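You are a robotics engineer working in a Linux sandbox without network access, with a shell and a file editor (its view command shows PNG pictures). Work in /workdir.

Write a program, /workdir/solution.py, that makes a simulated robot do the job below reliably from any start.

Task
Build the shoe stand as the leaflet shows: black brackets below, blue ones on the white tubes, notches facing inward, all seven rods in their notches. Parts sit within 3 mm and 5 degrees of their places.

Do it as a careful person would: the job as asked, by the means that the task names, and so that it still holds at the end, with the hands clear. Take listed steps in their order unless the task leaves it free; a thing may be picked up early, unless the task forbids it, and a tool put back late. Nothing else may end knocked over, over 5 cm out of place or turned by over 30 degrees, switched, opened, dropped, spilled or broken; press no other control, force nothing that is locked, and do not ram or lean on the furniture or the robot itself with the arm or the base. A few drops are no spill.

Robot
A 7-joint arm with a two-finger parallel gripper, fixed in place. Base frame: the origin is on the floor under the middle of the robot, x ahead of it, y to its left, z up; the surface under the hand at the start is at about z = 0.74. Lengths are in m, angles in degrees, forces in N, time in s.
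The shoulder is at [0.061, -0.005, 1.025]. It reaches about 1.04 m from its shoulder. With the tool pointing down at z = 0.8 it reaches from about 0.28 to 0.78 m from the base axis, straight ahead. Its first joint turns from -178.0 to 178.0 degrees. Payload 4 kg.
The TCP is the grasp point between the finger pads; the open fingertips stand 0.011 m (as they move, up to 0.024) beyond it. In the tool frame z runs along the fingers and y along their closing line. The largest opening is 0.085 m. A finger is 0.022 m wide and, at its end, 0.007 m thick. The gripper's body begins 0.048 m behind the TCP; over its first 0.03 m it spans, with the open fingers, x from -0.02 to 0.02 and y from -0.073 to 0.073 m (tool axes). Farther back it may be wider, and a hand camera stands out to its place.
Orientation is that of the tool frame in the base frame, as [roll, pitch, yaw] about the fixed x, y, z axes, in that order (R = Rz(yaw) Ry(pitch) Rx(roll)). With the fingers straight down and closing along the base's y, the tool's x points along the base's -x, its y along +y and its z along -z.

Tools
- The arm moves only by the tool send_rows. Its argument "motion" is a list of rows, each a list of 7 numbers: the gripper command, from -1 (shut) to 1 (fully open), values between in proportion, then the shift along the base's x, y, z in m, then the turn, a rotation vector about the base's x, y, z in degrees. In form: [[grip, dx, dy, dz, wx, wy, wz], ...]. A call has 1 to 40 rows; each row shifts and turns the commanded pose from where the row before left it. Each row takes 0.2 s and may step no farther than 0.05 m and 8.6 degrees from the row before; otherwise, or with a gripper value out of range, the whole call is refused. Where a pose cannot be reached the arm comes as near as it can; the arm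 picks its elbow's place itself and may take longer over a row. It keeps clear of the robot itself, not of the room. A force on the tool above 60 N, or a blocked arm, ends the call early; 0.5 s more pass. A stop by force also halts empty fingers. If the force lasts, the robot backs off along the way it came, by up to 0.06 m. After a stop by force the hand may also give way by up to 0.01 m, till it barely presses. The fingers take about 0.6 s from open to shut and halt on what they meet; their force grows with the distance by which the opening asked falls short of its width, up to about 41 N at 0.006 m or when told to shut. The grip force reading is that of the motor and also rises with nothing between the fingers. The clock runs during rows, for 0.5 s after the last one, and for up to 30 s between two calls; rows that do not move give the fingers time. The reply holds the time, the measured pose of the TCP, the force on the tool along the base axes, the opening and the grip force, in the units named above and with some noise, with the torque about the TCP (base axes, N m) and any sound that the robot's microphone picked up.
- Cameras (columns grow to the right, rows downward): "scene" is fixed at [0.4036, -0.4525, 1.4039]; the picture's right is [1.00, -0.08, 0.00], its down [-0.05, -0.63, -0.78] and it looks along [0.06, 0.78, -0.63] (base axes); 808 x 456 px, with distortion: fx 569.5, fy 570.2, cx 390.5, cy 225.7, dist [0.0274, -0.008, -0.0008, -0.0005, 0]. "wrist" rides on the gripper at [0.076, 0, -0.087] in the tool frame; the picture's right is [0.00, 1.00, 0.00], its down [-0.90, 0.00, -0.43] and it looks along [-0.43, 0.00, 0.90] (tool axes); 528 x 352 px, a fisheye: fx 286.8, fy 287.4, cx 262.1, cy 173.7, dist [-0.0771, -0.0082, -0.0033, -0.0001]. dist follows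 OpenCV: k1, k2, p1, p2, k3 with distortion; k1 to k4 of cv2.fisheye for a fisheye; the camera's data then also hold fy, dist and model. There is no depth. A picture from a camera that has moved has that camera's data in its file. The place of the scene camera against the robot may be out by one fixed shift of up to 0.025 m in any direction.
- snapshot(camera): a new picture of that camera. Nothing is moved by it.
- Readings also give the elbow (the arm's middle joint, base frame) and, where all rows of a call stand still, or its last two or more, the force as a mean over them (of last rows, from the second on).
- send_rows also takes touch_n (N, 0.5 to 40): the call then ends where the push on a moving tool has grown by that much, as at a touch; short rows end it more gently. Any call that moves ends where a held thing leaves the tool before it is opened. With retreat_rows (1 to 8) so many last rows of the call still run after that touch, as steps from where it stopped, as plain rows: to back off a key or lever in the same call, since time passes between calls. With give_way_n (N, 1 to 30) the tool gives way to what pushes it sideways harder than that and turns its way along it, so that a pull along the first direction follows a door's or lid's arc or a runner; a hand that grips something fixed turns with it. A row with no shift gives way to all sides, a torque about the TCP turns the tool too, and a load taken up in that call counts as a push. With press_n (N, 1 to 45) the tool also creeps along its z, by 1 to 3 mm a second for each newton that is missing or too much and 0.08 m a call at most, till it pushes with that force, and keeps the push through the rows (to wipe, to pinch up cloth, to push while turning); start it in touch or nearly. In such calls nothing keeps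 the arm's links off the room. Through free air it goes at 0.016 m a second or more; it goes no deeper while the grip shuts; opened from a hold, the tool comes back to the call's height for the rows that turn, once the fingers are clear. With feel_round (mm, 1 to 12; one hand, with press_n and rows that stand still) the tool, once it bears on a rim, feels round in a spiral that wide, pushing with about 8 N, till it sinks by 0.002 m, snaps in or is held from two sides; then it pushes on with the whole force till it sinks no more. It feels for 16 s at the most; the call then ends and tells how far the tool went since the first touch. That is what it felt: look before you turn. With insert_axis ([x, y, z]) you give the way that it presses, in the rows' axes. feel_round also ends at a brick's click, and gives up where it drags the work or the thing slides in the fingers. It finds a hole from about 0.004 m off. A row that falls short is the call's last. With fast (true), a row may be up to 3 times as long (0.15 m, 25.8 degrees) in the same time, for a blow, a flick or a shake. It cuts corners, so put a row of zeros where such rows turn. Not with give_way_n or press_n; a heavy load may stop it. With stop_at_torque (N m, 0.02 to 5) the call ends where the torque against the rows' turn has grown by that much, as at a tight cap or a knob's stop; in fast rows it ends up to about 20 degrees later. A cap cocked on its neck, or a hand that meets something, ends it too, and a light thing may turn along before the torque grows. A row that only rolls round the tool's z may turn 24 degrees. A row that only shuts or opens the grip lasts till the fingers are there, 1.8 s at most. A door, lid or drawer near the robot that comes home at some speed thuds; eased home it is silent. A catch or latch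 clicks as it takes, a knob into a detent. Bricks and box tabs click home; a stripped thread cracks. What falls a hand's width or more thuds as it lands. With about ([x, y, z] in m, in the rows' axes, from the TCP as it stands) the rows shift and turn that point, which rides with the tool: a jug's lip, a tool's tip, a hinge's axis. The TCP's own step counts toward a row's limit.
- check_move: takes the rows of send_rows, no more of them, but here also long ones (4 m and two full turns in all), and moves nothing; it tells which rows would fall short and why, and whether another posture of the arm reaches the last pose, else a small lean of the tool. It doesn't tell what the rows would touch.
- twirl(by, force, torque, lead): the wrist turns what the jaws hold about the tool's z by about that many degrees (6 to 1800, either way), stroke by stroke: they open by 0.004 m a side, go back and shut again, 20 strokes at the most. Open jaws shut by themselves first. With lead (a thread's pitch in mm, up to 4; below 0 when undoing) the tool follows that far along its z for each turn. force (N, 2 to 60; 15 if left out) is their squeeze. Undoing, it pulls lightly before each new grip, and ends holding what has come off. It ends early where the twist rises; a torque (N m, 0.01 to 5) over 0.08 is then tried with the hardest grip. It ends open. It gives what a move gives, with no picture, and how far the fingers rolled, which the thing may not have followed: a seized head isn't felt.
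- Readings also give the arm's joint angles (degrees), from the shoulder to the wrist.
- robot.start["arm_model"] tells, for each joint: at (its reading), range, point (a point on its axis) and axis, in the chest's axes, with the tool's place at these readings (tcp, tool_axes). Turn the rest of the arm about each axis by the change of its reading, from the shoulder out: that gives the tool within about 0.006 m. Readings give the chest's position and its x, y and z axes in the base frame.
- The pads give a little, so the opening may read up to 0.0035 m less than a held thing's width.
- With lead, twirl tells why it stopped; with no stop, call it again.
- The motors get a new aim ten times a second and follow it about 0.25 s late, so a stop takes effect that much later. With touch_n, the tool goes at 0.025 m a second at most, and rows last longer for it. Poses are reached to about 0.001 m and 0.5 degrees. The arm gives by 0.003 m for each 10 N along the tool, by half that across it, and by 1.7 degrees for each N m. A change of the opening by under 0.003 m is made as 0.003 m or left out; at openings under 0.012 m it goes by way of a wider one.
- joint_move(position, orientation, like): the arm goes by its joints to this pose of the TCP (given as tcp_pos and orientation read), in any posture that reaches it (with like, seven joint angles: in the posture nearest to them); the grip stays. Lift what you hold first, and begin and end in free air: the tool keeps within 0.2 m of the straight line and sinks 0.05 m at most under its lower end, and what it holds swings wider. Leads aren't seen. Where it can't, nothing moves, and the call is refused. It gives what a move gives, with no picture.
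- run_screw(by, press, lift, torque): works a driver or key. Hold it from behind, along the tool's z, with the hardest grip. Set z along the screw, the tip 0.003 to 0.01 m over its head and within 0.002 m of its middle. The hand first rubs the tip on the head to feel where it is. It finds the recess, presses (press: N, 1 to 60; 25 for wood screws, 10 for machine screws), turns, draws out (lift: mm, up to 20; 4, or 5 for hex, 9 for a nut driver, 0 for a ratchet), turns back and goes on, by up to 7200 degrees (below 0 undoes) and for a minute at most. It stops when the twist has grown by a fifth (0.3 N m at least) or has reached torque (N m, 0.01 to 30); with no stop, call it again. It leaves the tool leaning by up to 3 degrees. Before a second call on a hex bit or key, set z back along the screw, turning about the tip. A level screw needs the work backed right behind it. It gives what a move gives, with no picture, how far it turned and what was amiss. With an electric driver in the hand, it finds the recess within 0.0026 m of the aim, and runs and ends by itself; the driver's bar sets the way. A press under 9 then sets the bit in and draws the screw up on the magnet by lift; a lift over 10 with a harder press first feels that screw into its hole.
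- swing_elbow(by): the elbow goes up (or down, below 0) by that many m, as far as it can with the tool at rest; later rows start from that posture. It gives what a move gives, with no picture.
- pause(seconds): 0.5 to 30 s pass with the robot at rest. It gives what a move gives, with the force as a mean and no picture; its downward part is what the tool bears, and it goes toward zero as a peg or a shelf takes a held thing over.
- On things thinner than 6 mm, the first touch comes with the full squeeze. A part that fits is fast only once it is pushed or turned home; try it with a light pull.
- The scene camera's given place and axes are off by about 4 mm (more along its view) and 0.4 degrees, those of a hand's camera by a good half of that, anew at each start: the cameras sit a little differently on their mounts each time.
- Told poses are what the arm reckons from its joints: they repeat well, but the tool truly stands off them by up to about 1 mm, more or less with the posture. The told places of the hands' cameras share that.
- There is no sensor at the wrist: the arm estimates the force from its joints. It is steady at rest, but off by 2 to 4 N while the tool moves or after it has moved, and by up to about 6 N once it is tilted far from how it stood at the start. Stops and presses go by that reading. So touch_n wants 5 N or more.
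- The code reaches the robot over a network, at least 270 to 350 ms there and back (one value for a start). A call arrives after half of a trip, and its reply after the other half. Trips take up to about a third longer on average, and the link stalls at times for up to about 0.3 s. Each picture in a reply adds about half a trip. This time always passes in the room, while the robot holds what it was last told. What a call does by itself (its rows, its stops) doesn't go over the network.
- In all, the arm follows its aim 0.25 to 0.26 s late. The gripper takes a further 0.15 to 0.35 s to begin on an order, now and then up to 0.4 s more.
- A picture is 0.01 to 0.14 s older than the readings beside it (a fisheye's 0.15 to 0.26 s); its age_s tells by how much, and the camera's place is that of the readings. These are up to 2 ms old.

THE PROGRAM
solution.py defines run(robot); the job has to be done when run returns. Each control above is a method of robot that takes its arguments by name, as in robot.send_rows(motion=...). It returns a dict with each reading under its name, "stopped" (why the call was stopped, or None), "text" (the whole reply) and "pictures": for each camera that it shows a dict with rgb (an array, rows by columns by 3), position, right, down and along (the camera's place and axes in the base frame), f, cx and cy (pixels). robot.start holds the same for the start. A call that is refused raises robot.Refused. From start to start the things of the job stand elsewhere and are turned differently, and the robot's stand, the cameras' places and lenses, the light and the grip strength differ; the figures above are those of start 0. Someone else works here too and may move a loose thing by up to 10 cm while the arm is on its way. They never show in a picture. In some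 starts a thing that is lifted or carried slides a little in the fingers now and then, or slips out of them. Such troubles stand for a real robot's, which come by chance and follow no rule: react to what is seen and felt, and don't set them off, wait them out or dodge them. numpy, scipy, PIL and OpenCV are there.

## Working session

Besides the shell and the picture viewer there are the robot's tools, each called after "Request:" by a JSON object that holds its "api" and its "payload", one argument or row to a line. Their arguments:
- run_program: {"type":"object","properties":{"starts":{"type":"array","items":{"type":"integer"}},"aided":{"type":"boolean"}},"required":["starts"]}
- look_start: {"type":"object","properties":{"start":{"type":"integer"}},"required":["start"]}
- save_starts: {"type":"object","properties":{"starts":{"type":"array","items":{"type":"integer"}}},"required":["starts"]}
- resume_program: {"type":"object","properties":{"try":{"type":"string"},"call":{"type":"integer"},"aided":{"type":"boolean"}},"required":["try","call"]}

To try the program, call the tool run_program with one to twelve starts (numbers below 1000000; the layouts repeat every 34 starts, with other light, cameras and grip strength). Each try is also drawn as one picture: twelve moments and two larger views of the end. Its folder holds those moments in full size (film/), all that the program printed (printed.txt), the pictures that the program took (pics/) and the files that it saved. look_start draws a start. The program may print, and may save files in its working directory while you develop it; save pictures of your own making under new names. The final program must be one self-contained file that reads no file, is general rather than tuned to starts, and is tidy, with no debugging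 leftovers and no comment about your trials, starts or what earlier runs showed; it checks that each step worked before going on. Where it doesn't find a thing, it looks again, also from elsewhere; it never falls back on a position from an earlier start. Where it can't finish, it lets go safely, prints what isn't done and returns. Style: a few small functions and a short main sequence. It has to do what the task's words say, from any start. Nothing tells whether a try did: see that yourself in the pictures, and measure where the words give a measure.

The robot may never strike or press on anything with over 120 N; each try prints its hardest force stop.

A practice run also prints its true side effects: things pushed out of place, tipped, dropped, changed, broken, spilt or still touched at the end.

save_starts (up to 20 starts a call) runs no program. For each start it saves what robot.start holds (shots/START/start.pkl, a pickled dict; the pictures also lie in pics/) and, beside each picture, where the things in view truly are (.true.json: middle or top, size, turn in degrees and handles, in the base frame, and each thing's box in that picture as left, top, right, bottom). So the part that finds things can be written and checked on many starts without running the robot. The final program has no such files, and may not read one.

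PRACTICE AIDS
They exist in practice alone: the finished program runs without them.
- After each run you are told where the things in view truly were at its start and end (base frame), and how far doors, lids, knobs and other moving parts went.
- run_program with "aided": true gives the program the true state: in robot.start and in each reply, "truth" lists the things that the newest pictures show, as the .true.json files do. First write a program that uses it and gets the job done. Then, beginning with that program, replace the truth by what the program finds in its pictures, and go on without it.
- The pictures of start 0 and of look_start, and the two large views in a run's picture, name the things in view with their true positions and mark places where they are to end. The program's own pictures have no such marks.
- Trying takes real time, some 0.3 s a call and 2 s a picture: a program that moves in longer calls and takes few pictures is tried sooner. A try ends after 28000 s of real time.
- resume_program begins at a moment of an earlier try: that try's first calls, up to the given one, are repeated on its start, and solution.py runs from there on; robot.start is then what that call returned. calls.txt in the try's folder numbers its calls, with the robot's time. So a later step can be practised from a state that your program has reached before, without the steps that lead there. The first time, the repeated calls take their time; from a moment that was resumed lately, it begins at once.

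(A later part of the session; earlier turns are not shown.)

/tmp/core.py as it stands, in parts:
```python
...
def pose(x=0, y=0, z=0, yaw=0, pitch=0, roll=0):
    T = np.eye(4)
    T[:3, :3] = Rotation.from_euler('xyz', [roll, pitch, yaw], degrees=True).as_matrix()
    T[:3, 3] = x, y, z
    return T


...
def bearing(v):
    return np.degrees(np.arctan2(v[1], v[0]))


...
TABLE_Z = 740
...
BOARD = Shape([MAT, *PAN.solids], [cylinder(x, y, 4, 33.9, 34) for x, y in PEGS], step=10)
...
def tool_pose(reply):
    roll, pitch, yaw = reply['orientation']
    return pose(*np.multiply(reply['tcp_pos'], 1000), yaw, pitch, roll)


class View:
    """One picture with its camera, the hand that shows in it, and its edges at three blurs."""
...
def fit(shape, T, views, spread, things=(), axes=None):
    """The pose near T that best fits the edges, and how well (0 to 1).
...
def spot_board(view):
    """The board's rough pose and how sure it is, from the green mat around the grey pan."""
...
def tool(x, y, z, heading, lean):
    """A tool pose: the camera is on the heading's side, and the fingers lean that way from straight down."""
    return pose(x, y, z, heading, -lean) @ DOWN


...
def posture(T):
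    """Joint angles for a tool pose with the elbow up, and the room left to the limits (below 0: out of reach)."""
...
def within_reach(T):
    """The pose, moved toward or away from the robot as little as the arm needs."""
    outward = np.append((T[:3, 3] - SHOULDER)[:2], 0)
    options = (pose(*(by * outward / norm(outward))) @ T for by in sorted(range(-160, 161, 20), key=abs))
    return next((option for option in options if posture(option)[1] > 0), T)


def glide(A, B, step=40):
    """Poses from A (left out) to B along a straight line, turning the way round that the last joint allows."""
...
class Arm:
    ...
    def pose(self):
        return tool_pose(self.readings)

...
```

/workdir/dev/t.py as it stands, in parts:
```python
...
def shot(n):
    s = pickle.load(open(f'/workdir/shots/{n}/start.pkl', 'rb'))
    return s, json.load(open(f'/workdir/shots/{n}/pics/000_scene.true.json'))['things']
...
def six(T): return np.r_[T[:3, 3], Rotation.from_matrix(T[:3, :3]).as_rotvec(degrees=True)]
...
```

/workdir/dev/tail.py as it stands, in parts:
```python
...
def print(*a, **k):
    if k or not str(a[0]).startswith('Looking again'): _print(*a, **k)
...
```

Request:
{"api": "run_program", "payload": {
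  "starts": [212,213,214,215,216,217,218,219,220,221,222,228],
  "aided": false
}}

```text
start 212: the program ran to its end; ended at 584 s after 331 calls; force stops 0; side effects: none; picture: runs/025_start212/film.png
truly, at the start (base frame, m): lower bracket middle [0.529, 0.171, 0.774], turned -45.0 degrees; lower bracket middle [0.569, 0.132, 0.774], turned 135.0 degrees; shelf rod middle [0.244, 0.52, 0.762], turned 45.0 degrees; shelf rod middle [0.221, 0.542, 0.762], turned 45.0 degrees; shelf rod middle [0.199, 0.565, 0.762], turned 45.0 degrees; upright tube middle [0.649, 0.291, 0.821], turned -45.0 degrees; upright tube middle [0.689, 0.252, 0.821], turned -45.0 degrees; upright tube middle [0.728, 0.212, 0.821], turned -45.0 degrees; upright tube middle [0.768, 0.173, 0.821], turned -45.0 degrees; upper bracket middle [0.608, 0.092, 0.774], turned -45.0 degrees; upper bracket middle [0.704, 0.041, 0.774], turned 134.0 degrees; shelf rod middle [0.176, 0.588, 0.762], turned 45.0 degrees; shelf rod middle [0.153, 0.61, 0.762], turned 45.0 degrees; shelf rod middle [0.131, 0.633, 0.762], turned 45.0 degrees; shelf rod middle [0.108, 0.655, 0.762], turned 45.0 degrees; shoe stand kit board middle [0.4, 0.364, 0.755], turned -45.0 degrees
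truly, at the end (base frame, m): lower bracket middle [0.321, 0.491, 0.778], turned -45.0 degrees; lower bracket middle [0.526, 0.287, 0.778], turned 135.0 degrees; shelf rod middle [0.461, 0.426, 0.786], turned 135.0 degrees; shelf rod middle [0.423, 0.389, 0.786], turned 135.0 degrees; shelf rod middle [0.387, 0.353, 0.786], turned 135.0 degrees; upright tube middle [0.385, 0.555, 0.855], turned -15.0 degrees; upright tube middle [0.258, 0.427, 0.855], turned -15.0 degrees; upright tube middle [0.462, 0.223, 0.855], turned -45.0 degrees; upright tube middle [0.59, 0.35, 0.855], turned -15.0 degrees; upper bracket middle [0.321, 0.491, 0.932], turned -45.0 degrees; upper bracket middle [0.526, 0.287, 0.932], turned 135.0 degrees; shelf rod middle [0.466, 0.431, 0.94], turned 135.0 degrees; shelf rod middle [0.438, 0.403, 0.94], turned 135.0 degrees; shelf rod middle [0.41, 0.375, 0.94], turned 135.0 degrees; shelf rod middle [0.382, 0.347, 0.94], turned 135.0 degrees
The shoe stand is built.

start 213: the program ran to its end; ended at 579 s after 331 calls; force stops 0; side effects: none; picture: runs/025_start213/film.png
truly, at the start (base frame, m): lower bracket middle [0.529, 0.171, 0.774], turned -45.0 degrees; lower bracket middle [0.569, 0.132, 0.774], turned 135.0 degrees; shelf rod middle [0.244, 0.52, 0.762], turned 45.0 degrees; shelf rod middle [0.221, 0.542, 0.762], turned 45.0 degrees; shelf rod middle [0.199, 0.565, 0.762], turned 45.0 degrees; upright tube middle [0.649, 0.291, 0.821], turned -45.0 degrees; upright tube middle [0.689, 0.252, 0.821], turned -45.0 degrees; upright tube middle [0.728, 0.212, 0.821], turned -45.0 degrees; upright tube middle [0.768, 0.173, 0.821], turned -45.0 degrees; upper bracket middle [0.608, 0.092, 0.774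], turned -45.0 degrees; upper bracket middle [0.699, 0.032, 0.771], turned 0.0 degrees; shelf rod middle [0.176, 0.588, 0.762], turned 45.0 degrees; shelf rod middle [0.153, 0.61, 0.762], turned 45.0 degrees; shelf rod middle [0.131, 0.633, 0.762], turned 45.0 degrees; shelf rod middle [0.108, 0.655, 0.762], turned 45.0 degrees; shoe stand kit board middle [0.4, 0.364, 0.755], turned -45.0 degrees
truly, at the end (base frame, m): lower bracket middle [0.322, 0.492, 0.778], turned -45.0 degrees; lower bracket middle [0.527, 0.286, 0.778], turned 135.0 degrees; shelf rod middle [0.461, 0.425, 0.786], turned 135.0 degrees; shelf rod middle [0.425, 0.389, 0.786], turned 135.0 degrees; shelf rod middle [0.388, 0.353, 0.786], turned 135.0 degrees; upright tube middle [0.386, 0.556, 0.855], turned -15.0 degrees; upright tube middle [0.258, 0.428, 0.855], turned -16.0 degrees; upright tube middle [0.463, 0.223, 0.855], turned -45.0 degrees; upright tube middle [0.591, 0.35, 0.855], turned -15.0 degrees; upper bracket middle [0.322, 0.492, 0.932], turned -45.0 degrees; upper bracket middle [0.527, 0.286, 0.932], turned 135.0 degrees; shelf rod middle [0.467, 0.432, 0.94], turned 135.0 degrees; shelf rod middle [0.44, 0.403, 0.94], turned 135.0 degrees; shelf rod middle [0.411, 0.375, 0.94], turned 135.0 degrees; shelf rod middle [0.383, 0.346, 0.94], turned 135.0 degrees
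The shoe stand is built.

start 214: the program ran to its end; ended at 617 s after 345 calls; force stops 0; side effects: none; picture: runs/025_start214/film.png
truly, at the start (base frame, m): lower bracket middle [0.395, -0.303, 0.774], turned -90.0 degrees; lower bracket middle [0.395, -0.359, 0.774], turned 90.0 degrees; shelf rod middle [0.44, 0.145, 0.762], turned 0.0 degrees; shelf rod middle [0.44, 0.177, 0.762], turned 0.0 degrees; shelf rod middle [0.44, 0.209, 0.762], turned 0.0 degrees; upright tube middle [0.565, -0.303, 0.821], turned -90.0 degrees; upright tube middle [0.565, -0.359, 0.821], turned -90.0 degrees; upright tube middle [0.565, -0.415, 0.821], turned -90.0 degrees; upright tube middle [0.565, -0.471, 0.821], turned -90.0 degrees; upper bracket middle [0.395, -0.415, 0.774], turned -90.0 degrees; upper bracket middle [0.436, -0.531, 0.771], turned -135.0 degrees; shelf rod middle [0.44, 0.241, 0.762], turned 0.0 degrees; shelf rod middle [0.44, 0.273, 0.762], turned 0.0 degrees; shelf rod middle [0.44, 0.305, 0.762], turned 0.0 degrees; shelf rod middle [0.44, 0.337, 0.762], turned 0.0 degrees
truly, at the end (base frame, m): lower bracket middle [0.475, 0.069, 0.778], turned -90.0 degrees; lower bracket middle [0.475, -0.22, 0.778], turned 90.0 degrees; shelf rod middle [0.527, -0.076, 0.786], turned -90.0 degrees; shelf rod middle [0.476, -0.076, 0.786], turned -90.0 degrees; shelf rod middle [0.424, -0.076, 0.786], turned -90.0 degrees; upright tube middle [0.565, 0.07, 0.855], turned -56.0 degrees; upright tube middle [0.385, 0.069, 0.855], turned -60.0 degrees; upright tube middle [0.385, -0.221, 0.855], turned -89.0 degrees; upright tube middle [0.565, -0.22, 0.855], turned -90.0 degrees; upper bracket middle [0.475, 0.069, 0.932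], turned -90.0 degrees; upper bracket middle [0.475, -0.221, 0.932], turned 90.0 degrees; shelf rod middle [0.536, -0.076, 0.94], turned -90.0 degrees; shelf rod middle [0.496, -0.076, 0.94], turned -90.0 degrees; shelf rod middle [0.456, -0.076, 0.94], turned -90.0 degrees; shelf rod middle [0.415, -0.075, 0.94], turned -90.0 degrees
The shoe stand is built.

start 215: the program ran to its end; ended at 594 s after 332 calls; force stops 0; side effects: none; picture: runs/025_start215/film.png
truly, at the start (base frame, m): lower bracket middle [0.494, 0.206, 0.774], turned -45.0 degrees; lower bracket middle [0.518, 0.163, 0.774], turned 135.0 degrees; shelf rod middle [0.209, 0.555, 0.762], turned 45.0 degrees; shelf rod middle [0.186, 0.578, 0.762], turned 45.0 degrees; shelf rod middle [0.163, 0.6, 0.762], turned 45.0 degrees; upright tube middle [0.614, 0.327, 0.821], turned -45.0 degrees; upright tube middle [0.653, 0.287, 0.821], turned -45.0 degrees; upright tube middle [0.693, 0.247, 0.821], turned -45.0 degrees; upright tube middle [0.733, 0.208, 0.821], turned -45.0 degrees; upper bracket middle [0.573, 0.127, 0.774], turned -45.0 degrees; upper bracket middle [0.684, 0.094, 0.774], turned -40.0 degrees; shelf rod middle [0.141, 0.623, 0.762], turned 45.0 degrees; shelf rod middle [0.118, 0.646, 0.762], turned 45.0 degrees; shelf rod middle [0.095, 0.668, 0.762], turned 45.0 degrees; shelf rod middle [0.073, 0.691, 0.762], turned 45.0 degrees; base pan middle [0.389, 0.424, 0.76], turned -45.0 degrees
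truly, at the end (base frame, m): lower bracket middle [0.286, 0.527, 0.778], turned -45.0 degrees; lower bracket middle [0.491, 0.322, 0.778], turned 135.0 degrees; shelf rod middle [0.425, 0.462, 0.786], turned 135.0 degrees; shelf rod middle [0.388, 0.425, 0.786], turned 135.0 degrees; shelf rod middle [0.352, 0.387, 0.786], turned 135.0 degrees; upright tube middle [0.349, 0.591, 0.855], turned -15.0 degrees; upright tube middle [0.222, 0.463, 0.855], turned -15.0 degrees; upright tube middle [0.427, 0.258, 0.855], turned -45.0 degrees; upright tube middle [0.555, 0.386, 0.855], turned -45.0 degrees; upper bracket middle [0.285, 0.527, 0.932], turned -45.0 degrees; upper bracket middle [0.491, 0.322, 0.932], turned 135.0 degrees; shelf rod middle [0.43, 0.468, 0.94], turned 135.0 degrees; shelf rod middle [0.402, 0.44, 0.94], turned 135.0 degrees; shelf rod middle [0.374, 0.411, 0.94], turned 135.0 degrees; shelf rod middle [0.345, 0.383, 0.94], turned 135.0 degrees
The shoe stand is built.

start 216: the program ran to its end; ended at 630 s after 350 calls; force stops 0; side effects: none; picture: runs/025_start216/film.png
truly, at the start (base frame, m): lower bracket middle [0.402, 0.209, 0.774], turned -39.0 degrees; lower bracket middle [0.462, 0.167, 0.774], turned 135.0 degrees; shelf rod middle [0.138, 0.555, 0.762], turned 45.0 degrees; shelf rod middle [0.115, 0.578, 0.762], turned 45.0 degrees; shelf rod middle [0.093, 0.6, 0.762], turned 45.0 degrees; upright tube middle [0.543, 0.327, 0.821], turned -45.0 degrees; upright tube middle [0.583, 0.287, 0.821], turned -45.0 degrees; upright tube middle [0.622, 0.247, 0.821], turned -45.0 degrees; upright tube middle [0.662, 0.208, 0.821], turned -45.0 degrees; upper bracket middle [0.502, 0.127, 0.774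], turned -45.0 degrees; upper bracket middle [0.638, 0.075, 0.752], turned -45.0 degrees; shelf rod middle [0.07, 0.623, 0.762], turned 45.0 degrees; shelf rod middle [0.047, 0.646, 0.762], turned 45.0 degrees; shelf rod middle [0.025, 0.668, 0.762], turned 45.0 degrees; shelf rod middle [0.002, 0.691, 0.762], turned 45.0 degrees; shoe stand kit board middle [0.293, 0.4, 0.755], turned -45.0 degrees
truly, at the end (base frame, m): lower bracket middle [0.216, 0.527, 0.778], turned -45.0 degrees; lower bracket middle [0.421, 0.322, 0.778], turned 135.0 degrees; shelf rod middle [0.356, 0.46, 0.786], turned 135.0 degrees; shelf rod middle [0.319, 0.424, 0.786], turned 135.0 degrees; shelf rod middle [0.282, 0.388, 0.786], turned 135.0 degrees; upright tube middle [0.279, 0.591, 0.855], turned -15.0 degrees; upright tube middle [0.152, 0.464, 0.855], turned 15.0 degrees; upright tube middle [0.358, 0.258, 0.855], turned -45.0 degrees; upright tube middle [0.485, 0.385, 0.855], turned -45.0 degrees; upper bracket middle [0.422, 0.322, 0.932], turned 135.0 degrees; upper bracket middle [0.216, 0.527, 0.932], turned -45.0 degrees; shelf rod middle [0.361, 0.467, 0.94], turned 135.0 degrees; shelf rod middle [0.332, 0.439, 0.94], turned 135.0 degrees; shelf rod middle [0.305, 0.41, 0.94], turned 135.0 degrees; shelf rod middle [0.277, 0.383, 0.94], turned 135.0 degrees
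The shoe stand is built.

start 217: the program ran to its end; ended at 570 s after 330 calls; force stops 0; side effects: none; picture: runs/025_start217/film.png
truly, at the start (base frame, m): lower bracket middle [0.381, 0.19, 0.774], turned -41.0 degrees; lower bracket middle [0.462, 0.167, 0.774], turned 135.0 degrees; shelf rod middle [0.138, 0.555, 0.762], turned 45.0 degrees; shelf rod middle [0.115, 0.578, 0.762], turned 45.0 degrees; shelf rod middle [0.093, 0.6, 0.762], turned 45.0 degrees; upright tube middle [0.543, 0.327, 0.821], turned -45.0 degrees; upright tube middle [0.583, 0.287, 0.821], turned -45.0 degrees; upright tube middle [0.622, 0.247, 0.821], turned -45.0 degrees; upright tube middle [0.662, 0.208, 0.821], turned -45.0 degrees; upper bracket middle [0.502, 0.127, 0.774], turned -45.0 degrees; upper bracket middle [0.542, 0.088, 0.774], turned 135.0 degrees; shelf rod middle [0.07, 0.623, 0.762], turned 45.0 degrees; shelf rod middle [0.047, 0.646, 0.762], turned 45.0 degrees; shelf rod middle [0.025, 0.668, 0.762], turned 45.0 degrees; shelf rod middle [0.002, 0.691, 0.762], turned 45.0 degrees; shoe stand kit board middle [0.293, 0.4, 0.755], turned -45.0 degrees
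truly, at the end (base frame, m): lower bracket middle [0.215, 0.526, 0.778], turned -45.0 degrees; lower bracket middle [0.42, 0.322, 0.778], turned 135.0 degrees; shelf rod middle [0.353, 0.461, 0.786], turned 135.0 degrees; shelf rod middle [0.317, 0.424, 0.786], turned 135.0 degrees; shelf rod middle [0.28, 0.388, 0.786], turned 135.0 degrees; upright tube middle [0.278, 0.59, 0.855], turned -14.0 degrees; upright tube middle [0.151, 0.463, 0.855], turned 15.0 degrees; upright tube middle [0.357, 0.257, 0.855], turned -45.0 degrees; upright tube middle [0.484, 0.385, 0.855], turned -46.0 degrees; upper bracket middle [0.215, 0.527, 0.932], turned -45.0 degrees; upper bracket middle [0.421, 0.321, 0.932], turned 135.0 degrees; shelf rod middle [0.36, 0.467, 0.94], turned 135.0 degrees; shelf rod middle [0.331, 0.438, 0.94], turned 135.0 degrees; shelf rod middle [0.302, 0.41, 0.94], turned 135.0 degrees; shelf rod middle [0.274, 0.382, 0.94], turned 135.0 degrees
The shoe stand is built.

start 218: the program ran to its end; ended at 596 s after 338 calls; force stops 0; side effects: none; picture: runs/025_start218/film.png
truly, at the start (base frame, m): lower bracket middle [0.395, -0.153, 0.774], turned -90.0 degrees; lower bracket middle [0.395, -0.209, 0.774], turned 90.0 degrees; shelf rod middle [0.44, 0.295, 0.762], turned 0.0 degrees; shelf rod middle [0.44, 0.327, 0.762], turned 0.0 degrees; shelf rod middle [0.44, 0.359, 0.762], turned 0.0 degrees; upright tube middle [0.565, -0.153, 0.821], turned -90.0 degrees; upright tube middle [0.565, -0.209, 0.821], turned -90.0 degrees; upright tube middle [0.565, -0.265, 0.821], turned -90.0 degrees; upright tube middle [0.565, -0.321, 0.821], turned -90.0 degrees; upper bracket middle [0.395, -0.265, 0.774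], turned -90.0 degrees; upper bracket middle [0.395, -0.321, 0.774], turned 90.0 degrees; shelf rod middle [0.44, 0.391, 0.762], turned 0.0 degrees; shelf rod middle [0.44, 0.423, 0.762], turned 0.0 degrees; shelf rod middle [0.44, 0.455, 0.762], turned 0.0 degrees; shelf rod middle [0.44, 0.487, 0.762], turned 0.0 degrees
truly, at the end (base frame, m): lower bracket middle [0.476, 0.22, 0.778], turned -90.0 degrees; lower bracket middle [0.476, -0.07, 0.778], turned 90.0 degrees; shelf rod middle [0.528, 0.075, 0.786], turned 90.0 degrees; shelf rod middle [0.476, 0.076, 0.786], turned 90.0 degrees; shelf rod middle [0.423, 0.076, 0.786], turned 90.0 degrees; upright tube middle [0.566, 0.22, 0.855], turned -30.0 degrees; upright tube middle [0.386, 0.221, 0.855], turned -30.0 degrees; upright tube middle [0.385, -0.07, 0.855], turned -59.0 degrees; upright tube middle [0.565, -0.07, 0.855], turned -59.0 degrees; upper bracket middle [0.477, 0.221, 0.932], turned -90.0 degrees; upper bracket middle [0.476, -0.07, 0.932], turned 90.0 degrees; shelf rod middle [0.536, 0.075, 0.94], turned 90.0 degrees; shelf rod middle [0.497, 0.076, 0.94], turned 90.0 degrees; shelf rod middle [0.456, 0.076, 0.94], turned 90.0 degrees; shelf rod middle [0.416, 0.076, 0.94], turned 90.0 degrees
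The shoe stand is built.

start 219: the program ran to its end; ended at 5 s after 3 calls; force stops 0; side effects: none; picture: runs/025_start219/film.png
truly, at the start (base frame, m): lower bracket middle [0.51, 0.159, 0.774], turned -45.0 degrees; lower bracket middle [0.569, 0.132, 0.774], turned 135.0 degrees; shelf rod middle [0.244, 0.52, 0.762], turned 45.0 degrees; shelf rod middle [0.221, 0.542, 0.762], turned 45.0 degrees; shelf rod middle [0.199, 0.565, 0.762], turned 45.0 degrees; upright tube middle [0.649, 0.291, 0.821], turned -45.0 degrees; upright tube middle [0.689, 0.252, 0.821], turned -45.0 degrees; upright tube middle [0.728, 0.212, 0.821], turned -45.0 degrees; upright tube middle [0.768, 0.173, 0.821], turned -45.0 degrees; upper bracket middle [0.608, 0.092, 0.774], turned -45.0 degrees; upper bracket middle [0.752, 0.1, 0.774], turned 135.0 degrees; shelf rod middle [0.176, 0.588, 0.762], turned 45.0 degrees; shelf rod middle [0.153, 0.61, 0.762], turned 45.0 degrees; shelf rod middle [0.131, 0.633, 0.762], turned 45.0 degrees; shelf rod middle [0.108, 0.655, 0.762], turned 45.0 degrees
truly, at the end (base frame, m): lower bracket middle [0.51, 0.159, 0.774], turned -45.0 degrees; lower bracket middle [0.569, 0.132, 0.774], turned 135.0 degrees; shelf rod middle [0.244, 0.52, 0.762], turned 45.0 degrees; shelf rod middle [0.221, 0.542, 0.762], turned 45.0 degrees; shelf rod middle [0.199, 0.565, 0.762], turned 45.0 degrees; upright tube middle [0.649, 0.291, 0.821], turned -45.0 degrees; upright tube middle [0.689, 0.252, 0.821], turned -45.0 degrees; upright tube middle [0.728, 0.212, 0.821], turned -45.0 degrees; upright tube middle [0.768, 0.173, 0.821], turned -45.0 degrees; upper bracket middle [0.608, 0.092, 0.774], turned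 -45.0 degrees; upper bracket middle [0.752, 0.1, 0.774], turned 135.0 degrees; shelf rod middle [0.176, 0.588, 0.762], turned 45.0 degrees; shelf rod middle [0.153, 0.61, 0.762], turned 45.0 degrees; shelf rod middle [0.131, 0.633, 0.762], turned 45.0 degrees; shelf rod middle [0.108, 0.655, 0.762], turned 45.0 degrees; shoe stand kit board middle [0.4, 0.364, 0.755], turned -45.0 degrees
Stopped: the arm fell short
Not done: black, black, rod, rod, rod, tube, tube, tube, tube, blue, blue, rod, rod, rod, rod

start 220: the program ran to its end; ended at 580 s after 331 calls; force stops 0; side effects: none; picture: runs/025_start220/film.png
truly, at the start (base frame, m): lower bracket middle [0.529, 0.171, 0.774], turned -45.0 degrees; lower bracket middle [0.569, 0.132, 0.774], turned 135.0 degrees; shelf rod middle [0.244, 0.52, 0.762], turned 45.0 degrees; shelf rod middle [0.221, 0.542, 0.762], turned 45.0 degrees; shelf rod middle [0.199, 0.565, 0.762], turned 45.0 degrees; upright tube middle [0.649, 0.291, 0.821], turned -45.0 degrees; upright tube middle [0.689, 0.252, 0.821], turned -45.0 degrees; upright tube middle [0.728, 0.212, 0.821], turned -45.0 degrees; upright tube middle [0.768, 0.173, 0.821], turned -45.0 degrees; upper bracket middle [0.608, 0.092, 0.774], turned -45.0 degrees; upper bracket middle [0.648, 0.052, 0.774], turned 135.0 degrees; shelf rod middle [0.176, 0.588, 0.762], turned 45.0 degrees; shelf rod middle [0.153, 0.61, 0.762], turned 45.0 degrees; shelf rod middle [0.131, 0.633, 0.762], turned 45.0 degrees; shelf rod middle [0.108, 0.655, 0.762], turned 45.0 degrees; shoe stand kit board middle [0.4, 0.364, 0.755], turned -45.0 degrees
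truly, at the end (base frame, m): lower bracket middle [0.321, 0.492, 0.778], turned -45.0 degrees; lower bracket middle [0.527, 0.286, 0.778], turned 135.0 degrees; shelf rod middle [0.46, 0.426, 0.786], turned 135.0 degrees; shelf rod middle [0.424, 0.388, 0.786], turned 135.0 degrees; shelf rod middle [0.386, 0.353, 0.786], turned 135.0 degrees; upright tube middle [0.385, 0.555, 0.855], turned -15.0 degrees; upright tube middle [0.257, 0.428, 0.855], turned -15.0 degrees; upright tube middle [0.463, 0.222, 0.855], turned -46.0 degrees; upright tube middle [0.591, 0.349, 0.855], turned -15.0 degrees; upper bracket middle [0.321, 0.492, 0.932], turned -45.0 degrees; upper bracket middle [0.528, 0.286, 0.932], turned 135.0 degrees; shelf rod middle [0.465, 0.432, 0.94], turned 135.0 degrees; shelf rod middle [0.438, 0.403, 0.94], turned 135.0 degrees; shelf rod middle [0.409, 0.375, 0.94], turned 135.0 degrees; shelf rod middle [0.381, 0.347, 0.94], turned 135.0 degrees
The shoe stand is built.

start 221: the program ran to its end; ended at 749 s after 408 calls; force stops 0; side effects: none; picture: runs/025_start221/film.png
truly, at the start (base frame, m): lower bracket middle [0.557, 0.191, 0.774], turned -37.0 degrees; lower bracket middle [0.604, 0.167, 0.774], turned 135.0 degrees; shelf rod middle [0.279, 0.555, 0.762], turned 45.0 degrees; shelf rod middle [0.257, 0.578, 0.762], turned 45.0 degrees; shelf rod middle [0.234, 0.6, 0.762], turned 45.0 degrees; upright tube middle [0.684, 0.327, 0.821], turned -45.0 degrees; upright tube middle [0.724, 0.287, 0.821], turned -45.0 degrees; upright tube middle [0.764, 0.247, 0.821], turned -45.0 degrees; upright tube middle [0.803, 0.208, 0.821], turned -45.0 degrees; upper bracket middle [0.643, 0.127,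 0.774], turned -45.0 degrees; upper bracket middle [0.704, 0.081, 0.774], turned 130.0 degrees; shelf rod middle [0.211, 0.623, 0.762], turned 45.0 degrees; shelf rod middle [0.189, 0.646, 0.762], turned 45.0 degrees; shelf rod middle [0.166, 0.668, 0.762], turned 45.0 degrees; shelf rod middle [0.144, 0.691, 0.762], turned 45.0 degrees; shoe stand kit board middle [0.435, 0.4, 0.755], turned -45.0 degrees
truly, at the end (base frame, m): lower bracket middle [0.357, 0.527, 0.778], turned -45.0 degrees; lower bracket middle [0.562, 0.322, 0.778], turned 135.0 degrees; shelf rod middle [0.496, 0.461, 0.786], turned 135.0 degrees; shelf rod middle [0.46, 0.424, 0.786], turned 135.0 degrees; shelf rod middle [0.423, 0.388, 0.786], turned 135.0 degrees; upright tube middle [0.421, 0.59, 0.855], turned -19.0 degrees; upright tube middle [0.294, 0.463, 0.855], turned -15.0 degrees; upright tube middle [0.499, 0.258, 0.855], turned -46.0 degrees; upright tube middle [0.626, 0.385, 0.855], turned -46.0 degrees; upper bracket middle [0.357, 0.527, 0.932], turned -45.0 degrees; upper bracket middle [0.563, 0.321, 0.932], turned 135.0 degrees; shelf rod middle [0.502, 0.466, 0.94], turned 135.0 degrees; shelf rod middle [0.474, 0.438, 0.94], turned 135.0 degrees; shelf rod middle [0.446, 0.41, 0.94], turned 135.0 degrees; shelf rod middle [0.418, 0.381, 0.94], turned 135.0 degrees
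Looking again: stopped in row 1: the held thing left the tool; the commanded pose is now the measured one
Looking again: stopped in row 4: the held thing left the tool; the commanded pose is now the measured one
Looking again: stopped in row 4: the held thing left the tool; the commanded pose is now the measured one
The shoe stand is built.

start 222: the program ran to its end; ended at 586 s after 331 calls; force stops 0; side effects: none; picture: runs/025_start222/film.png
truly, at the start (base frame, m): lower bracket middle [0.529, 0.242, 0.774], turned -45.0 degrees; lower bracket middle [0.569, 0.202, 0.774], turned 135.0 degrees; shelf rod middle [0.244, 0.59, 0.762], turned 45.0 degrees; shelf rod middle [0.221, 0.613, 0.762], turned 45.0 degrees; shelf rod middle [0.199, 0.636, 0.762], turned 45.0 degrees; upright tube middle [0.649, 0.362, 0.821], turned -45.0 degrees; upright tube middle [0.689, 0.322, 0.821], turned -45.0 degrees; upright tube middle [0.728, 0.283, 0.821], turned -45.0 degrees; upright tube middle [0.768, 0.243, 0.821], turned -45.0 degrees; upper bracket middle [0.608, 0.163, 0.774], turned -45.0 degrees; upper bracket middle [0.658, 0.118, 0.774], turned 146.0 degrees; shelf rod middle [0.176, 0.658, 0.762], turned 45.0 degrees; shelf rod middle [0.153, 0.681, 0.762], turned 45.0 degrees; shelf rod middle [0.131, 0.704, 0.762], turned 45.0 degrees; shelf rod middle [0.108, 0.726, 0.762], turned 45.0 degrees; shoe stand kit board middle [0.4, 0.435, 0.755], turned -45.0 degrees
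truly, at the end (base frame, m): lower bracket middle [0.321, 0.562, 0.778], turned -45.0 degrees; lower bracket middle [0.527, 0.358, 0.778], turned 135.0 degrees; shelf rod middle [0.461, 0.497, 0.786], turned 135.0 degrees; shelf rod middle [0.424, 0.46, 0.786], turned 135.0 degrees; shelf rod middle [0.387, 0.423, 0.786], turned 135.0 degrees; upright tube middle [0.385, 0.626, 0.855], turned -15.0 degrees; upright tube middle [0.258, 0.498, 0.855], turned -15.0 degrees; upright tube middle [0.463, 0.294, 0.855], turned -45.0 degrees; upright tube middle [0.59, 0.422, 0.855], turned -45.0 degrees; upper bracket middle [0.321, 0.562, 0.932], turned -45.0 degrees; upper bracket middle [0.527, 0.358, 0.932], turned 135.0 degrees; shelf rod middle [0.466, 0.503, 0.94], turned 135.0 degrees; shelf rod middle [0.438, 0.475, 0.94], turned 135.0 degrees; shelf rod middle [0.41, 0.446, 0.94], turned 135.0 degrees; shelf rod middle [0.383, 0.417, 0.94], turned 135.0 degrees
The shoe stand is built.

start 228: the program ran to its end; ended at 590 s after 336 calls; force stops 0; side effects: none; picture: runs/025_start228/film.png
truly, at the start (base frame, m): lower bracket middle [0.395, -0.303, 0.774], turned -90.0 degrees; lower bracket middle [0.395, -0.359, 0.774], turned 90.0 degrees; shelf rod middle [0.44, 0.145, 0.762], turned 0.0 degrees; shelf rod middle [0.44, 0.177, 0.762], turned 0.0 degrees; shelf rod middle [0.44, 0.209, 0.762], turned 0.0 degrees; upright tube middle [0.565, -0.303, 0.821], turned -90.0 degrees; upright tube middle [0.565, -0.359, 0.821], turned -90.0 degrees; upright tube middle [0.565, -0.415, 0.821], turned -90.0 degrees; upright tube middle [0.565, -0.471, 0.821], turned -90.0 degrees; upper bracket middle [0.395, -0.415,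 0.774], turned -90.0 degrees; upper bracket middle [0.395, -0.471, 0.774], turned 90.0 degrees; shelf rod middle [0.44, 0.241, 0.762], turned 0.0 degrees; shelf rod middle [0.44, 0.273, 0.762], turned 0.0 degrees; shelf rod middle [0.44, 0.305, 0.762], turned 0.0 degrees; shelf rod middle [0.44, 0.337, 0.762], turned 0.0 degrees; base pan middle [0.475, -0.075, 0.76], turned -90.0 degrees
truly, at the end (base frame, m): lower bracket middle [0.475, 0.07, 0.778], turned -90.0 degrees; lower bracket middle [0.476, -0.219, 0.778], turned 90.0 degrees; shelf rod middle [0.528, -0.074, 0.786], turned -90.0 degrees; shelf rod middle [0.475, -0.075, 0.786], turned -90.0 degrees; shelf rod middle [0.423, -0.074, 0.786], turned -90.0 degrees; upright tube middle [0.565, 0.071, 0.855], turned -60.0 degrees; upright tube middle [0.385, 0.07, 0.855], turned -60.0 degrees; upright tube middle [0.386, -0.219, 0.855], turned -90.0 degrees; upright tube middle [0.566, -0.219, 0.855], turned -90.0 degrees; upper bracket middle [0.475, 0.071, 0.932], turned -90.0 degrees; upper bracket middle [0.476, -0.22, 0.932], turned 90.0 degrees; shelf rod middle [0.535, -0.073, 0.94], turned -90.0 degrees; shelf rod middle [0.496, -0.074, 0.94], turned -90.0 degrees; shelf rod middle [0.456, -0.074, 0.94], turned -90.0 degrees; shelf rod middle [0.416, -0.074, 0.94], turned -90.0 degrees
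The shoe stand is built.
```

```bash
cd /workdir; ls runs/025_start219 runs/025_start219/pics; cut -c1-600 runs/025_start219/calls.txt; cat runs/025_start219/printed.txt; cmp solution.py dev/final_025.py && echo same
```

```text
runs/025_start219:
calls.txt
film
film.png
pics
printed.txt
solution.py

runs/025_start219/pics:
000_scene.json
000_scene.png
000_wrist.json
000_wrist.png
001_scene.json
001_scene.png
1 0.2 s snapshot
2 4.1 s send_rows
3 5.2 s send_rows
Stopped: the arm fell short
Not done: black, black, rod, rod, rod, tube, tube, tube, tube, blue, blue, rod, rod, rod, rod
same
```

View /workdir/runs/025_start219/film.png

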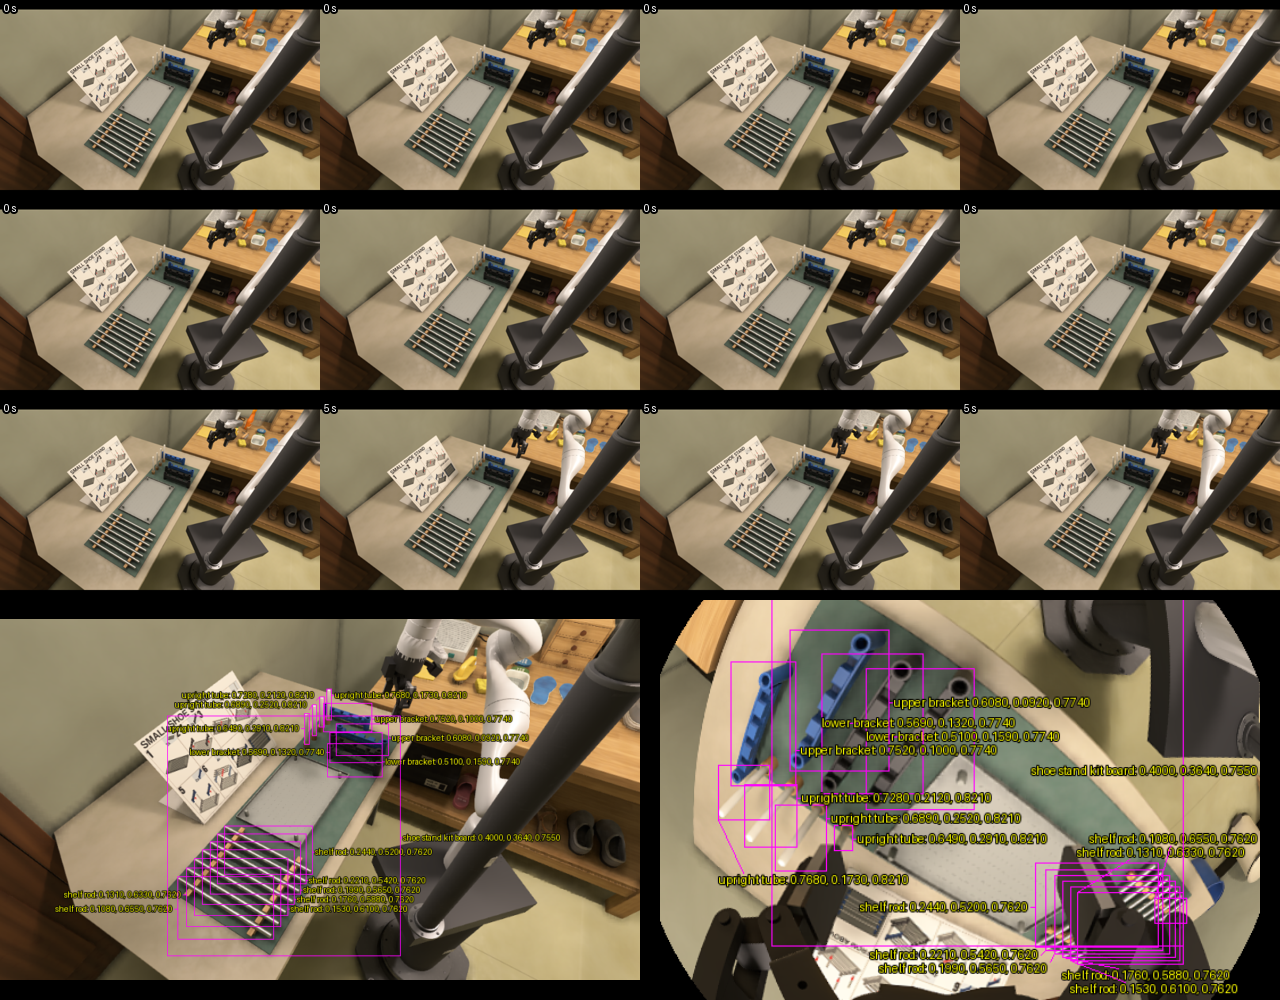

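Request:
{"api": "save_starts", "payload": {
  "starts": [219]
}}

```text
shots/219: start.pkl, pics/000_scene.true.json, pics/000_wrist.true.json
```

```bash
cd /workdir/dev; cat > t41.py <<'E'
from t import *
s,tr=shot(219)
print(s['text'][:600]); A=tool_pose(s); print('posture',np.array(posture(A)[0]),posture(A)[1], 'heading', bearing(A[:,0]))
print([ (j.get('range')) for j in s['arm_model']['joints']] if 'joints' in s['arm_model'] else s['arm_model'].keys())
v=View(s['pictures']['scene'],s); b,q,_=fit(BOARD,spot_board(v)[0],[v],[10,10,8,.3,.3,1.5]); print('board',six(b),q)
B=within_reach(pose(*b[:2,3],TABLE_Z,bearing(b[:,0]))@tool(0,0,300,90,22))
for T in glide(A,B): print(T[:3,3],round(bearing(T[:,0])),np.array(posture(T)[0]))
print()
for n in sorted(int(p.split('/')[-1]) for p in glob.glob('/workdir/shots/*')):
    s,_=shot(n); A=tool_pose(s); q=np.array(s['joint angles']); m=np.array(posture(A)[0])
    print(n,A[:3,3].round(),q.round(),'model q1 %.0f q7 %.0f'%(m[0],m[6]))
E
python t41.py
```

```text
time_s: 0.0
tcp_pos: [0.446, -0.0365, 1.0496]
orientation: [-180.0, 0.1, 179.9]
ft_force: [0.0, 0.0, 0.0]
wrist_torque: [0.0, 0.0, 0.0]
width: 0.0851
grasp_force: 0.0
joint angles: [119.5, -43.5, 79.6, 94.7, 42.8, 93.6, 139.6]
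elbow: [0.2092, -0.2429, 1.334]
chest position: [-0.0001, 0.0001, 1.0248]
chest axes: [[1.0, 0.0, 0.0], [0.0, 1.0, 0.0], [0.0, 0.0, 1.0]]
posture [  -5.4   11.4    0.    93.1   -0.    75.4 -174.7] -0.32294719196514543 heading 179.9
dict_keys(['at', 'range', 'point', 'axis', 'slides', 'tcp', 'tool_axes'])
board [407.3 349.2 748.1   0.1  -0.1 -45.2] 0.41368842
[ 444.8  -24.1 1049.3] -173 [  -4.    10.7    0.    93.9   -0.6   74.8 -168.7]
[ 443.5  -11.6 1049. ] -166 [  -2.6   10.2    0.    94.7   -1.1   74.  -162.7]
[ 442.3    0.8 1048.7] -158 [  -1.1    9.6    0.    95.5   -1.6   73.3 -156.8]
[ 441.    13.3 1048.4] -151 [   0.4    9.1    0.    96.2   -2.1   72.6 -150.9]
[ 439.8   25.7 1048.1] -144 [   1.9    8.6    0.    96.9   -2.5   71.8 -145. ]
[ 438.5   38.2 1047.7] -137 [   3.5    8.2    0.    97.5   -3.    71.  -139.2]
[ 437.3   50.6 1047.4] -129 [   5.1    7.8    0.    98.1   -3.4   70.2 -133.4]
[ 436.    63.  1047.1] -122 [   6.7    7.4    0.    98.7   -3.7   69.4 -127.6]
[ 434.8   75.5 1046.8] -115 [   8.3    7.1    0.    99.2   -4.1   68.5 -121.8]
[ 433.5   87.9 1046.5] -107 [  10.     6.8    0.    99.7   -4.4   67.7 -116.1]
[ 432.3  100.4 1046.2] -100 [  11.7    6.6    0.   100.1   -4.6   66.8 -110.4]
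[ 431.   112.8 1045.9] -93 [  13.4    6.4    0.   100.5   -4.8   65.9 -104.7]
[ 429.8  125.3 1045.6] -85 [ 15.1   6.2   0.  100.8  -5.   64.9 -99.1]
[ 428.5  137.7 1045.3] -78 [ 16.9   6.1   0.  101.1  -5.1  64.  -93.5]
[ 427.3  150.1 1045. ] -71 [ 18.6   6.1   0.  101.4  -5.2  63.  -87.9]
[ 426.   162.6 1044.6] -64 [ 20.4   6.1   0.  101.6  -5.3  62.  -82.3]
[ 424.8  175.  1044.3] -57 [ 22.1   6.1   0.  101.8  -5.3  61.  -76.8]
[ 423.5  187.5 1044. ] -49 [ 23.9   6.2   0.  101.9  -5.2  60.  -71.3]
[ 422.3  199.9 1043.7] -42 [ 25.6   6.3   0.  102.   -5.1  59.  -65.7]
[ 421.   212.4 1043.4] -35 [ 27.4   6.5   0.  102.   -4.9  58.  -60.3]
[ 419.8  224.8 1043.1] -28 [ 29.1   6.7   0.  102.   -4.7  57.  -54.8]
[ 418.5  237.2 1042.8] -21 [ 30.8   7.    0.  101.9  -4.5  56.  -49.3]
[ 417.3  249.7 1042.5] -14 [ 32.5   7.3   0.  101.8  -4.2  55.  -43.9]
[ 416.   262.1 1042.2] -7 [ 34.2   7.6   0.  101.7  -3.8  54.  -38.4]
[ 414.8  274.6 1041.9] 0 [ 35.9   8.    0.  101.5  -3.4  53.  -33. ]
[ 413.5  287.  1041.5] 7 [ 37.5   8.5   0.  101.2  -2.9  52.  -27.6]
[ 412.3  299.5 1041.2] 14 [ 39.1   9.    0.  100.9  -2.4  51.  -22.2]
[ 411.   311.9 1040.9] 22 [ 40.7   9.5   0.  100.6  -1.8  50.1 -16.8]
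[ 409.8  324.3 1040.6] 29 [ 42.3  10.1   0.  100.2  -1.2  49.2 -11.4]
[ 408.5  336.8 1040.3] 37 [43.8 10.7  0.  99.8 -0.5 48.3 -6. ]
[ 407.3  349.2 1040. ] 45 [45.3 11.3  0.  99.3  0.2 47.4 -0.6]

0 [ 487.  240. 1033.] [  8.  30. -36.  75.  18.  81. 137.] model q1 29 q7 151
1 [ 445.  130. 1059.] [-21.  22. -58.  87.  19.  81. 142.] model q1 19 q7 161
2 [ 182.  430. 1019.] [ 74.  20.   0.  87.   0.  73. 106.] model q1 74 q7 106
3 [ 415.  258. 1079.] [ 27.  18. -13.  79.   4.  83. 140.] model q1 36 q7 144
4 [ 449.   98. 1039.] [-29.  25. -64.  91.  23.  78. 143.] model q1 14 q7 166
5 [  94.  410. 1065.] [83. 14. -3. 86.  1. 79. 94.] model q1 85 q7 95
6 [134. 440. 998.] [77. 21. -5. 89.  2. 70. 98.] model q1 80 q7 100
7 [ 503.  122. 1016.] [-15.  29. -48.  83.  22.  77. 145.] model q1 15 q7 165
8 [ 203.  412. 1040.] [ 71.  18.   1.  86.  -0.  76. 109.] model q1 71 q7 109
9 [ 268.  374. 1050.] [ 60.  17.  -1.  86.   0.  77. 119.] model q1 61 q7 119
10 [ 440.  134. 1036.] [-10.  18. -40.  91.  12.  75. 149.] model q1 19 q7 161
11 [  13.  428. 1056.] [95. 17. -1. 84.  0. 78. 84.] model q1 96 q7 84
12 [ -7. 466. 983.] [96. 25. -3. 86.  1. 69. 81.] model q1 98 q7 82
13 [ 458.   43. 1064.] [-37.  23. -62.  87.  20.  82. 153.] model q1 6 q7 174
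14 [ 497. -221. 1002.] [  -4.   29.   37.   81.  -18.   76. -138.] model q1 -27 q7 -153
15 [492. -22. 988.] [  45.   40.   84.   95.  -40.   82. -137.] model q1 -3 q7 -177
16 [ 225.  400. 1000.] [ 62.  20.  -7.  91.   2.  69. 110.] model q1 68 q7 112
17 [ 97. 416. 992.] [83. 18. -3. 95.  1. 67. 94.] model q1 85 q7 95
18 [ 319.  332. 1049.] [ 50.  16.  -2.  87.   1.  77. 127.] model q1 52 q7 128
19 [ 361.  372. 1020.] [ 55.  24.   6.  80.  -3.  76. 132.] model q1 51 q7 129
20 [516. 178. 998.] [ -2.  32. -40.  80.  21.  76. 142.] model q1 21 q7 159
21 [ 241.  392. 1051.] [ 64.  17.  -2.  85.   1.  78. 114.] model q1 65 q7 115
22 [  62.  455. 1022.] [88. 21. -2. 84.  1. 74. 90.] model q1 90 q7 90
23 [  57.  456. 1012.] [89. 22. -2. 86.  1. 73. 89.] model q1 90 q7 90
24 [ 427.  170. 1072.] [ -8.  18. -46.  86.  13.  82. 142.] model q1 25 q7 155
25 [ 344.  305. 1075.] [ 47.  15.  -0.  84.   0.  81. 133.] model q1 47 q7 133
26 [ 399.  281. 1000.] [ 29.  21. -15.  90.   6.  70. 135.] model q1 40 q7 140
27 [ 454.  -75. 1064.] [   8.   13.   24.   89.   -6.   79. -163.] model q1 -11 q7 -169
28 [ 448.  105. 1092.] [-30.  26. -70.  82.  24.  89. 141.] model q1 15 q7 165
29 [ 455.   65. 1039.] [-35.  25. -64.  91.  23.  78. 148.] model q1 9 q7 171
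30 [ 217.  405. 1044.] [ 69.  18.   0.  85.  -0.  77. 111.] model q1 69 q7 111
31 [ 265.  376. 1053.] [ 61.  17.  -1.  85.   0.  78. 118.] model q1 61 q7 119
32 [ 386.  178. 1092.] [ -5.  12. -42.  88.   8.  83. 144.] model q1 28 q7 152
33 [ -18.  376. 1081.] [ 91.  11. -14.  88.   2.  81.  76.] model q1 102 q7 78
219 [ 446.  -36. 1050.] [120. -44.  80.  95.  43.  94. 140.] model q1 -5 q7 -175
```

Request:
{"api": "save_starts", "payload": {
  "starts": [300,301,302,303,304,305,306,307,308,309,310,311,312,313,314,315,316,317,318,319]
}}

```text
shots/300: start.pkl, pics/000_scene.true.json, pics/000_wrist.true.json
shots/301: start.pkl, pics/000_scene.true.json, pics/000_wrist.true.json
shots/302: start.pkl, pics/000_scene.true.json, pics/000_wrist.true.json
shots/303: start.pkl, pics/000_scene.true.json, pics/000_wrist.true.json
shots/304: start.pkl, pics/000_scene.true.json, pics/000_wrist.true.json
shots/305: start.pkl, pics/000_scene.true.json, pics/000_wrist.true.json
shots/306: start.pkl, pics/000_scene.true.json, pics/000_wrist.true.json
shots/307: start.pkl, pics/000_scene.true.json, pics/000_wrist.true.json
shots/308: start.pkl, pics/000_scene.true.json, pics/000_wrist.true.json
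shots/309: start.pkl, pics/000_scene.true.json, pics/000_wrist.true.json
shots/310: start.pkl, pics/000_scene.true.json, pics/000_wrist.true.json
shots/311: start.pkl, pics/000_scene.true.json, pics/000_wrist.true.json
shots/312: start.pkl, pics/000_scene.true.json, pics/000_wrist.true.json
shots/313: start.pkl, pics/000_scene.true.json, pics/000_wrist.true.json
shots/314: start.pkl, pics/000_scene.true.json, pics/000_wrist.true.json
shots/315: start.pkl, pics/000_scene.true.json, pics/000_wrist.true.json
shots/316: start.pkl, pics/000_scene.true.json, pics/000_wrist.true.json
shots/317: start.pkl, pics/000_scene.true.json, pics/000_wrist.true.json
shots/318: start.pkl, pics/000_scene.true.json, pics/000_wrist.true.json
shots/319: start.pkl, pics/000_scene.true.json, pics/000_wrist.true.json
```

Request:
{"api": "save_starts", "payload": {
  "starts": [320,321,322,323,324,325,326,327,328,329,330,331,332,333,334,335,336,337,338,339]
}}

```text
shots/320: start.pkl, pics/000_scene.true.json, pics/000_wrist.true.json
shots/321: start.pkl, pics/000_scene.true.json, pics/000_wrist.true.json
shots/322: start.pkl, pics/000_scene.true.json, pics/000_wrist.true.json
shots/323: start.pkl, pics/000_scene.true.json, pics/000_wrist.true.json
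shots/324: start.pkl, pics/000_scene.true.json, pics/000_wrist.true.json
shots/325: start.pkl, pics/000_scene.true.json, pics/000_wrist.true.json
shots/326: start.pkl, pics/000_scene.true.json, pics/000_wrist.true.json
shots/327: start.pkl, pics/000_scene.true.json, pics/000_wrist.true.json
shots/328: start.pkl, pics/000_scene.true.json, pics/000_wrist.true.json
shots/329: start.pkl, pics/000_scene.true.json, pics/000_wrist.true.json
shots/330: start.pkl, pics/000_scene.true.json, pics/000_wrist.true.json
shots/331: start.pkl, pics/000_scene.true.json, pics/000_wrist.true.json
shots/332: start.pkl, pics/000_scene.true.json, pics/000_wrist.true.json
shots/333: start.pkl, pics/000_scene.true.json, pics/000_wrist.true.json
shots/334: start.pkl, pics/000_scene.true.json, pics/000_wrist.true.json
shots/335: start.pkl, pics/000_scene.true.json, pics/000_wrist.true.json
shots/336: start.pkl, pics/000_scene.true.json, pics/000_wrist.true.json
shots/337: start.pkl, pics/000_scene.true.json, pics/000_wrist.true.json
shots/338: start.pkl, pics/000_scene.true.json, pics/000_wrist.true.json
shots/339: start.pkl, pics/000_scene.true.json, pics/000_wrist.true.json
```

Request:
{"api": "save_starts", "payload": {
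  "starts": [353,354,355,367,369,387,388,389,401,403,421,422,423,435,437,455,457,469,489,491]
}}

```text
shots/353: start.pkl, pics/000_scene.true.json, pics/000_wrist.true.json
shots/354: start.pkl, pics/000_scene.true.json, pics/000_wrist.true.json
shots/355: start.pkl, pics/000_scene.true.json, pics/000_wrist.true.json
shots/367: start.pkl, pics/000_scene.true.json, pics/000_wrist.true.json
shots/369: start.pkl, pics/000_scene.true.json, pics/000_wrist.true.json
shots/387: start.pkl, pics/000_scene.true.json, pics/000_wrist.true.json
shots/388: start.pkl, pics/000_scene.true.json, pics/000_wrist.true.json
shots/389: start.pkl, pics/000_scene.true.json, pics/000_wrist.true.json
shots/401: start.pkl, pics/000_scene.true.json, pics/000_wrist.true.json
shots/403: start.pkl, pics/000_scene.true.json, pics/000_wrist.true.json
shots/421: start.pkl, pics/000_scene.true.json, pics/000_wrist.true.json
shots/422: start.pkl, pics/000_scene.true.json, pics/000_wrist.true.json
shots/423: start.pkl, pics/000_scene.true.json, pics/000_wrist.true.json
shots/435: start.pkl, pics/000_scene.true.json, pics/000_wrist.true.json
shots/437: start.pkl, pics/000_scene.true.json, pics/000_wrist.true.json
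shots/455: start.pkl, pics/000_scene.true.json, pics/000_wrist.true.json
shots/457: start.pkl, pics/000_scene.true.json, pics/000_wrist.true.json
shots/469: start.pkl, pics/000_scene.true.json, pics/000_wrist.true.json
shots/489: start.pkl, pics/000_scene.true.json, pics/000_wrist.true.json
shots/491: start.pkl, pics/000_scene.true.json, pics/000_wrist.true.json
```

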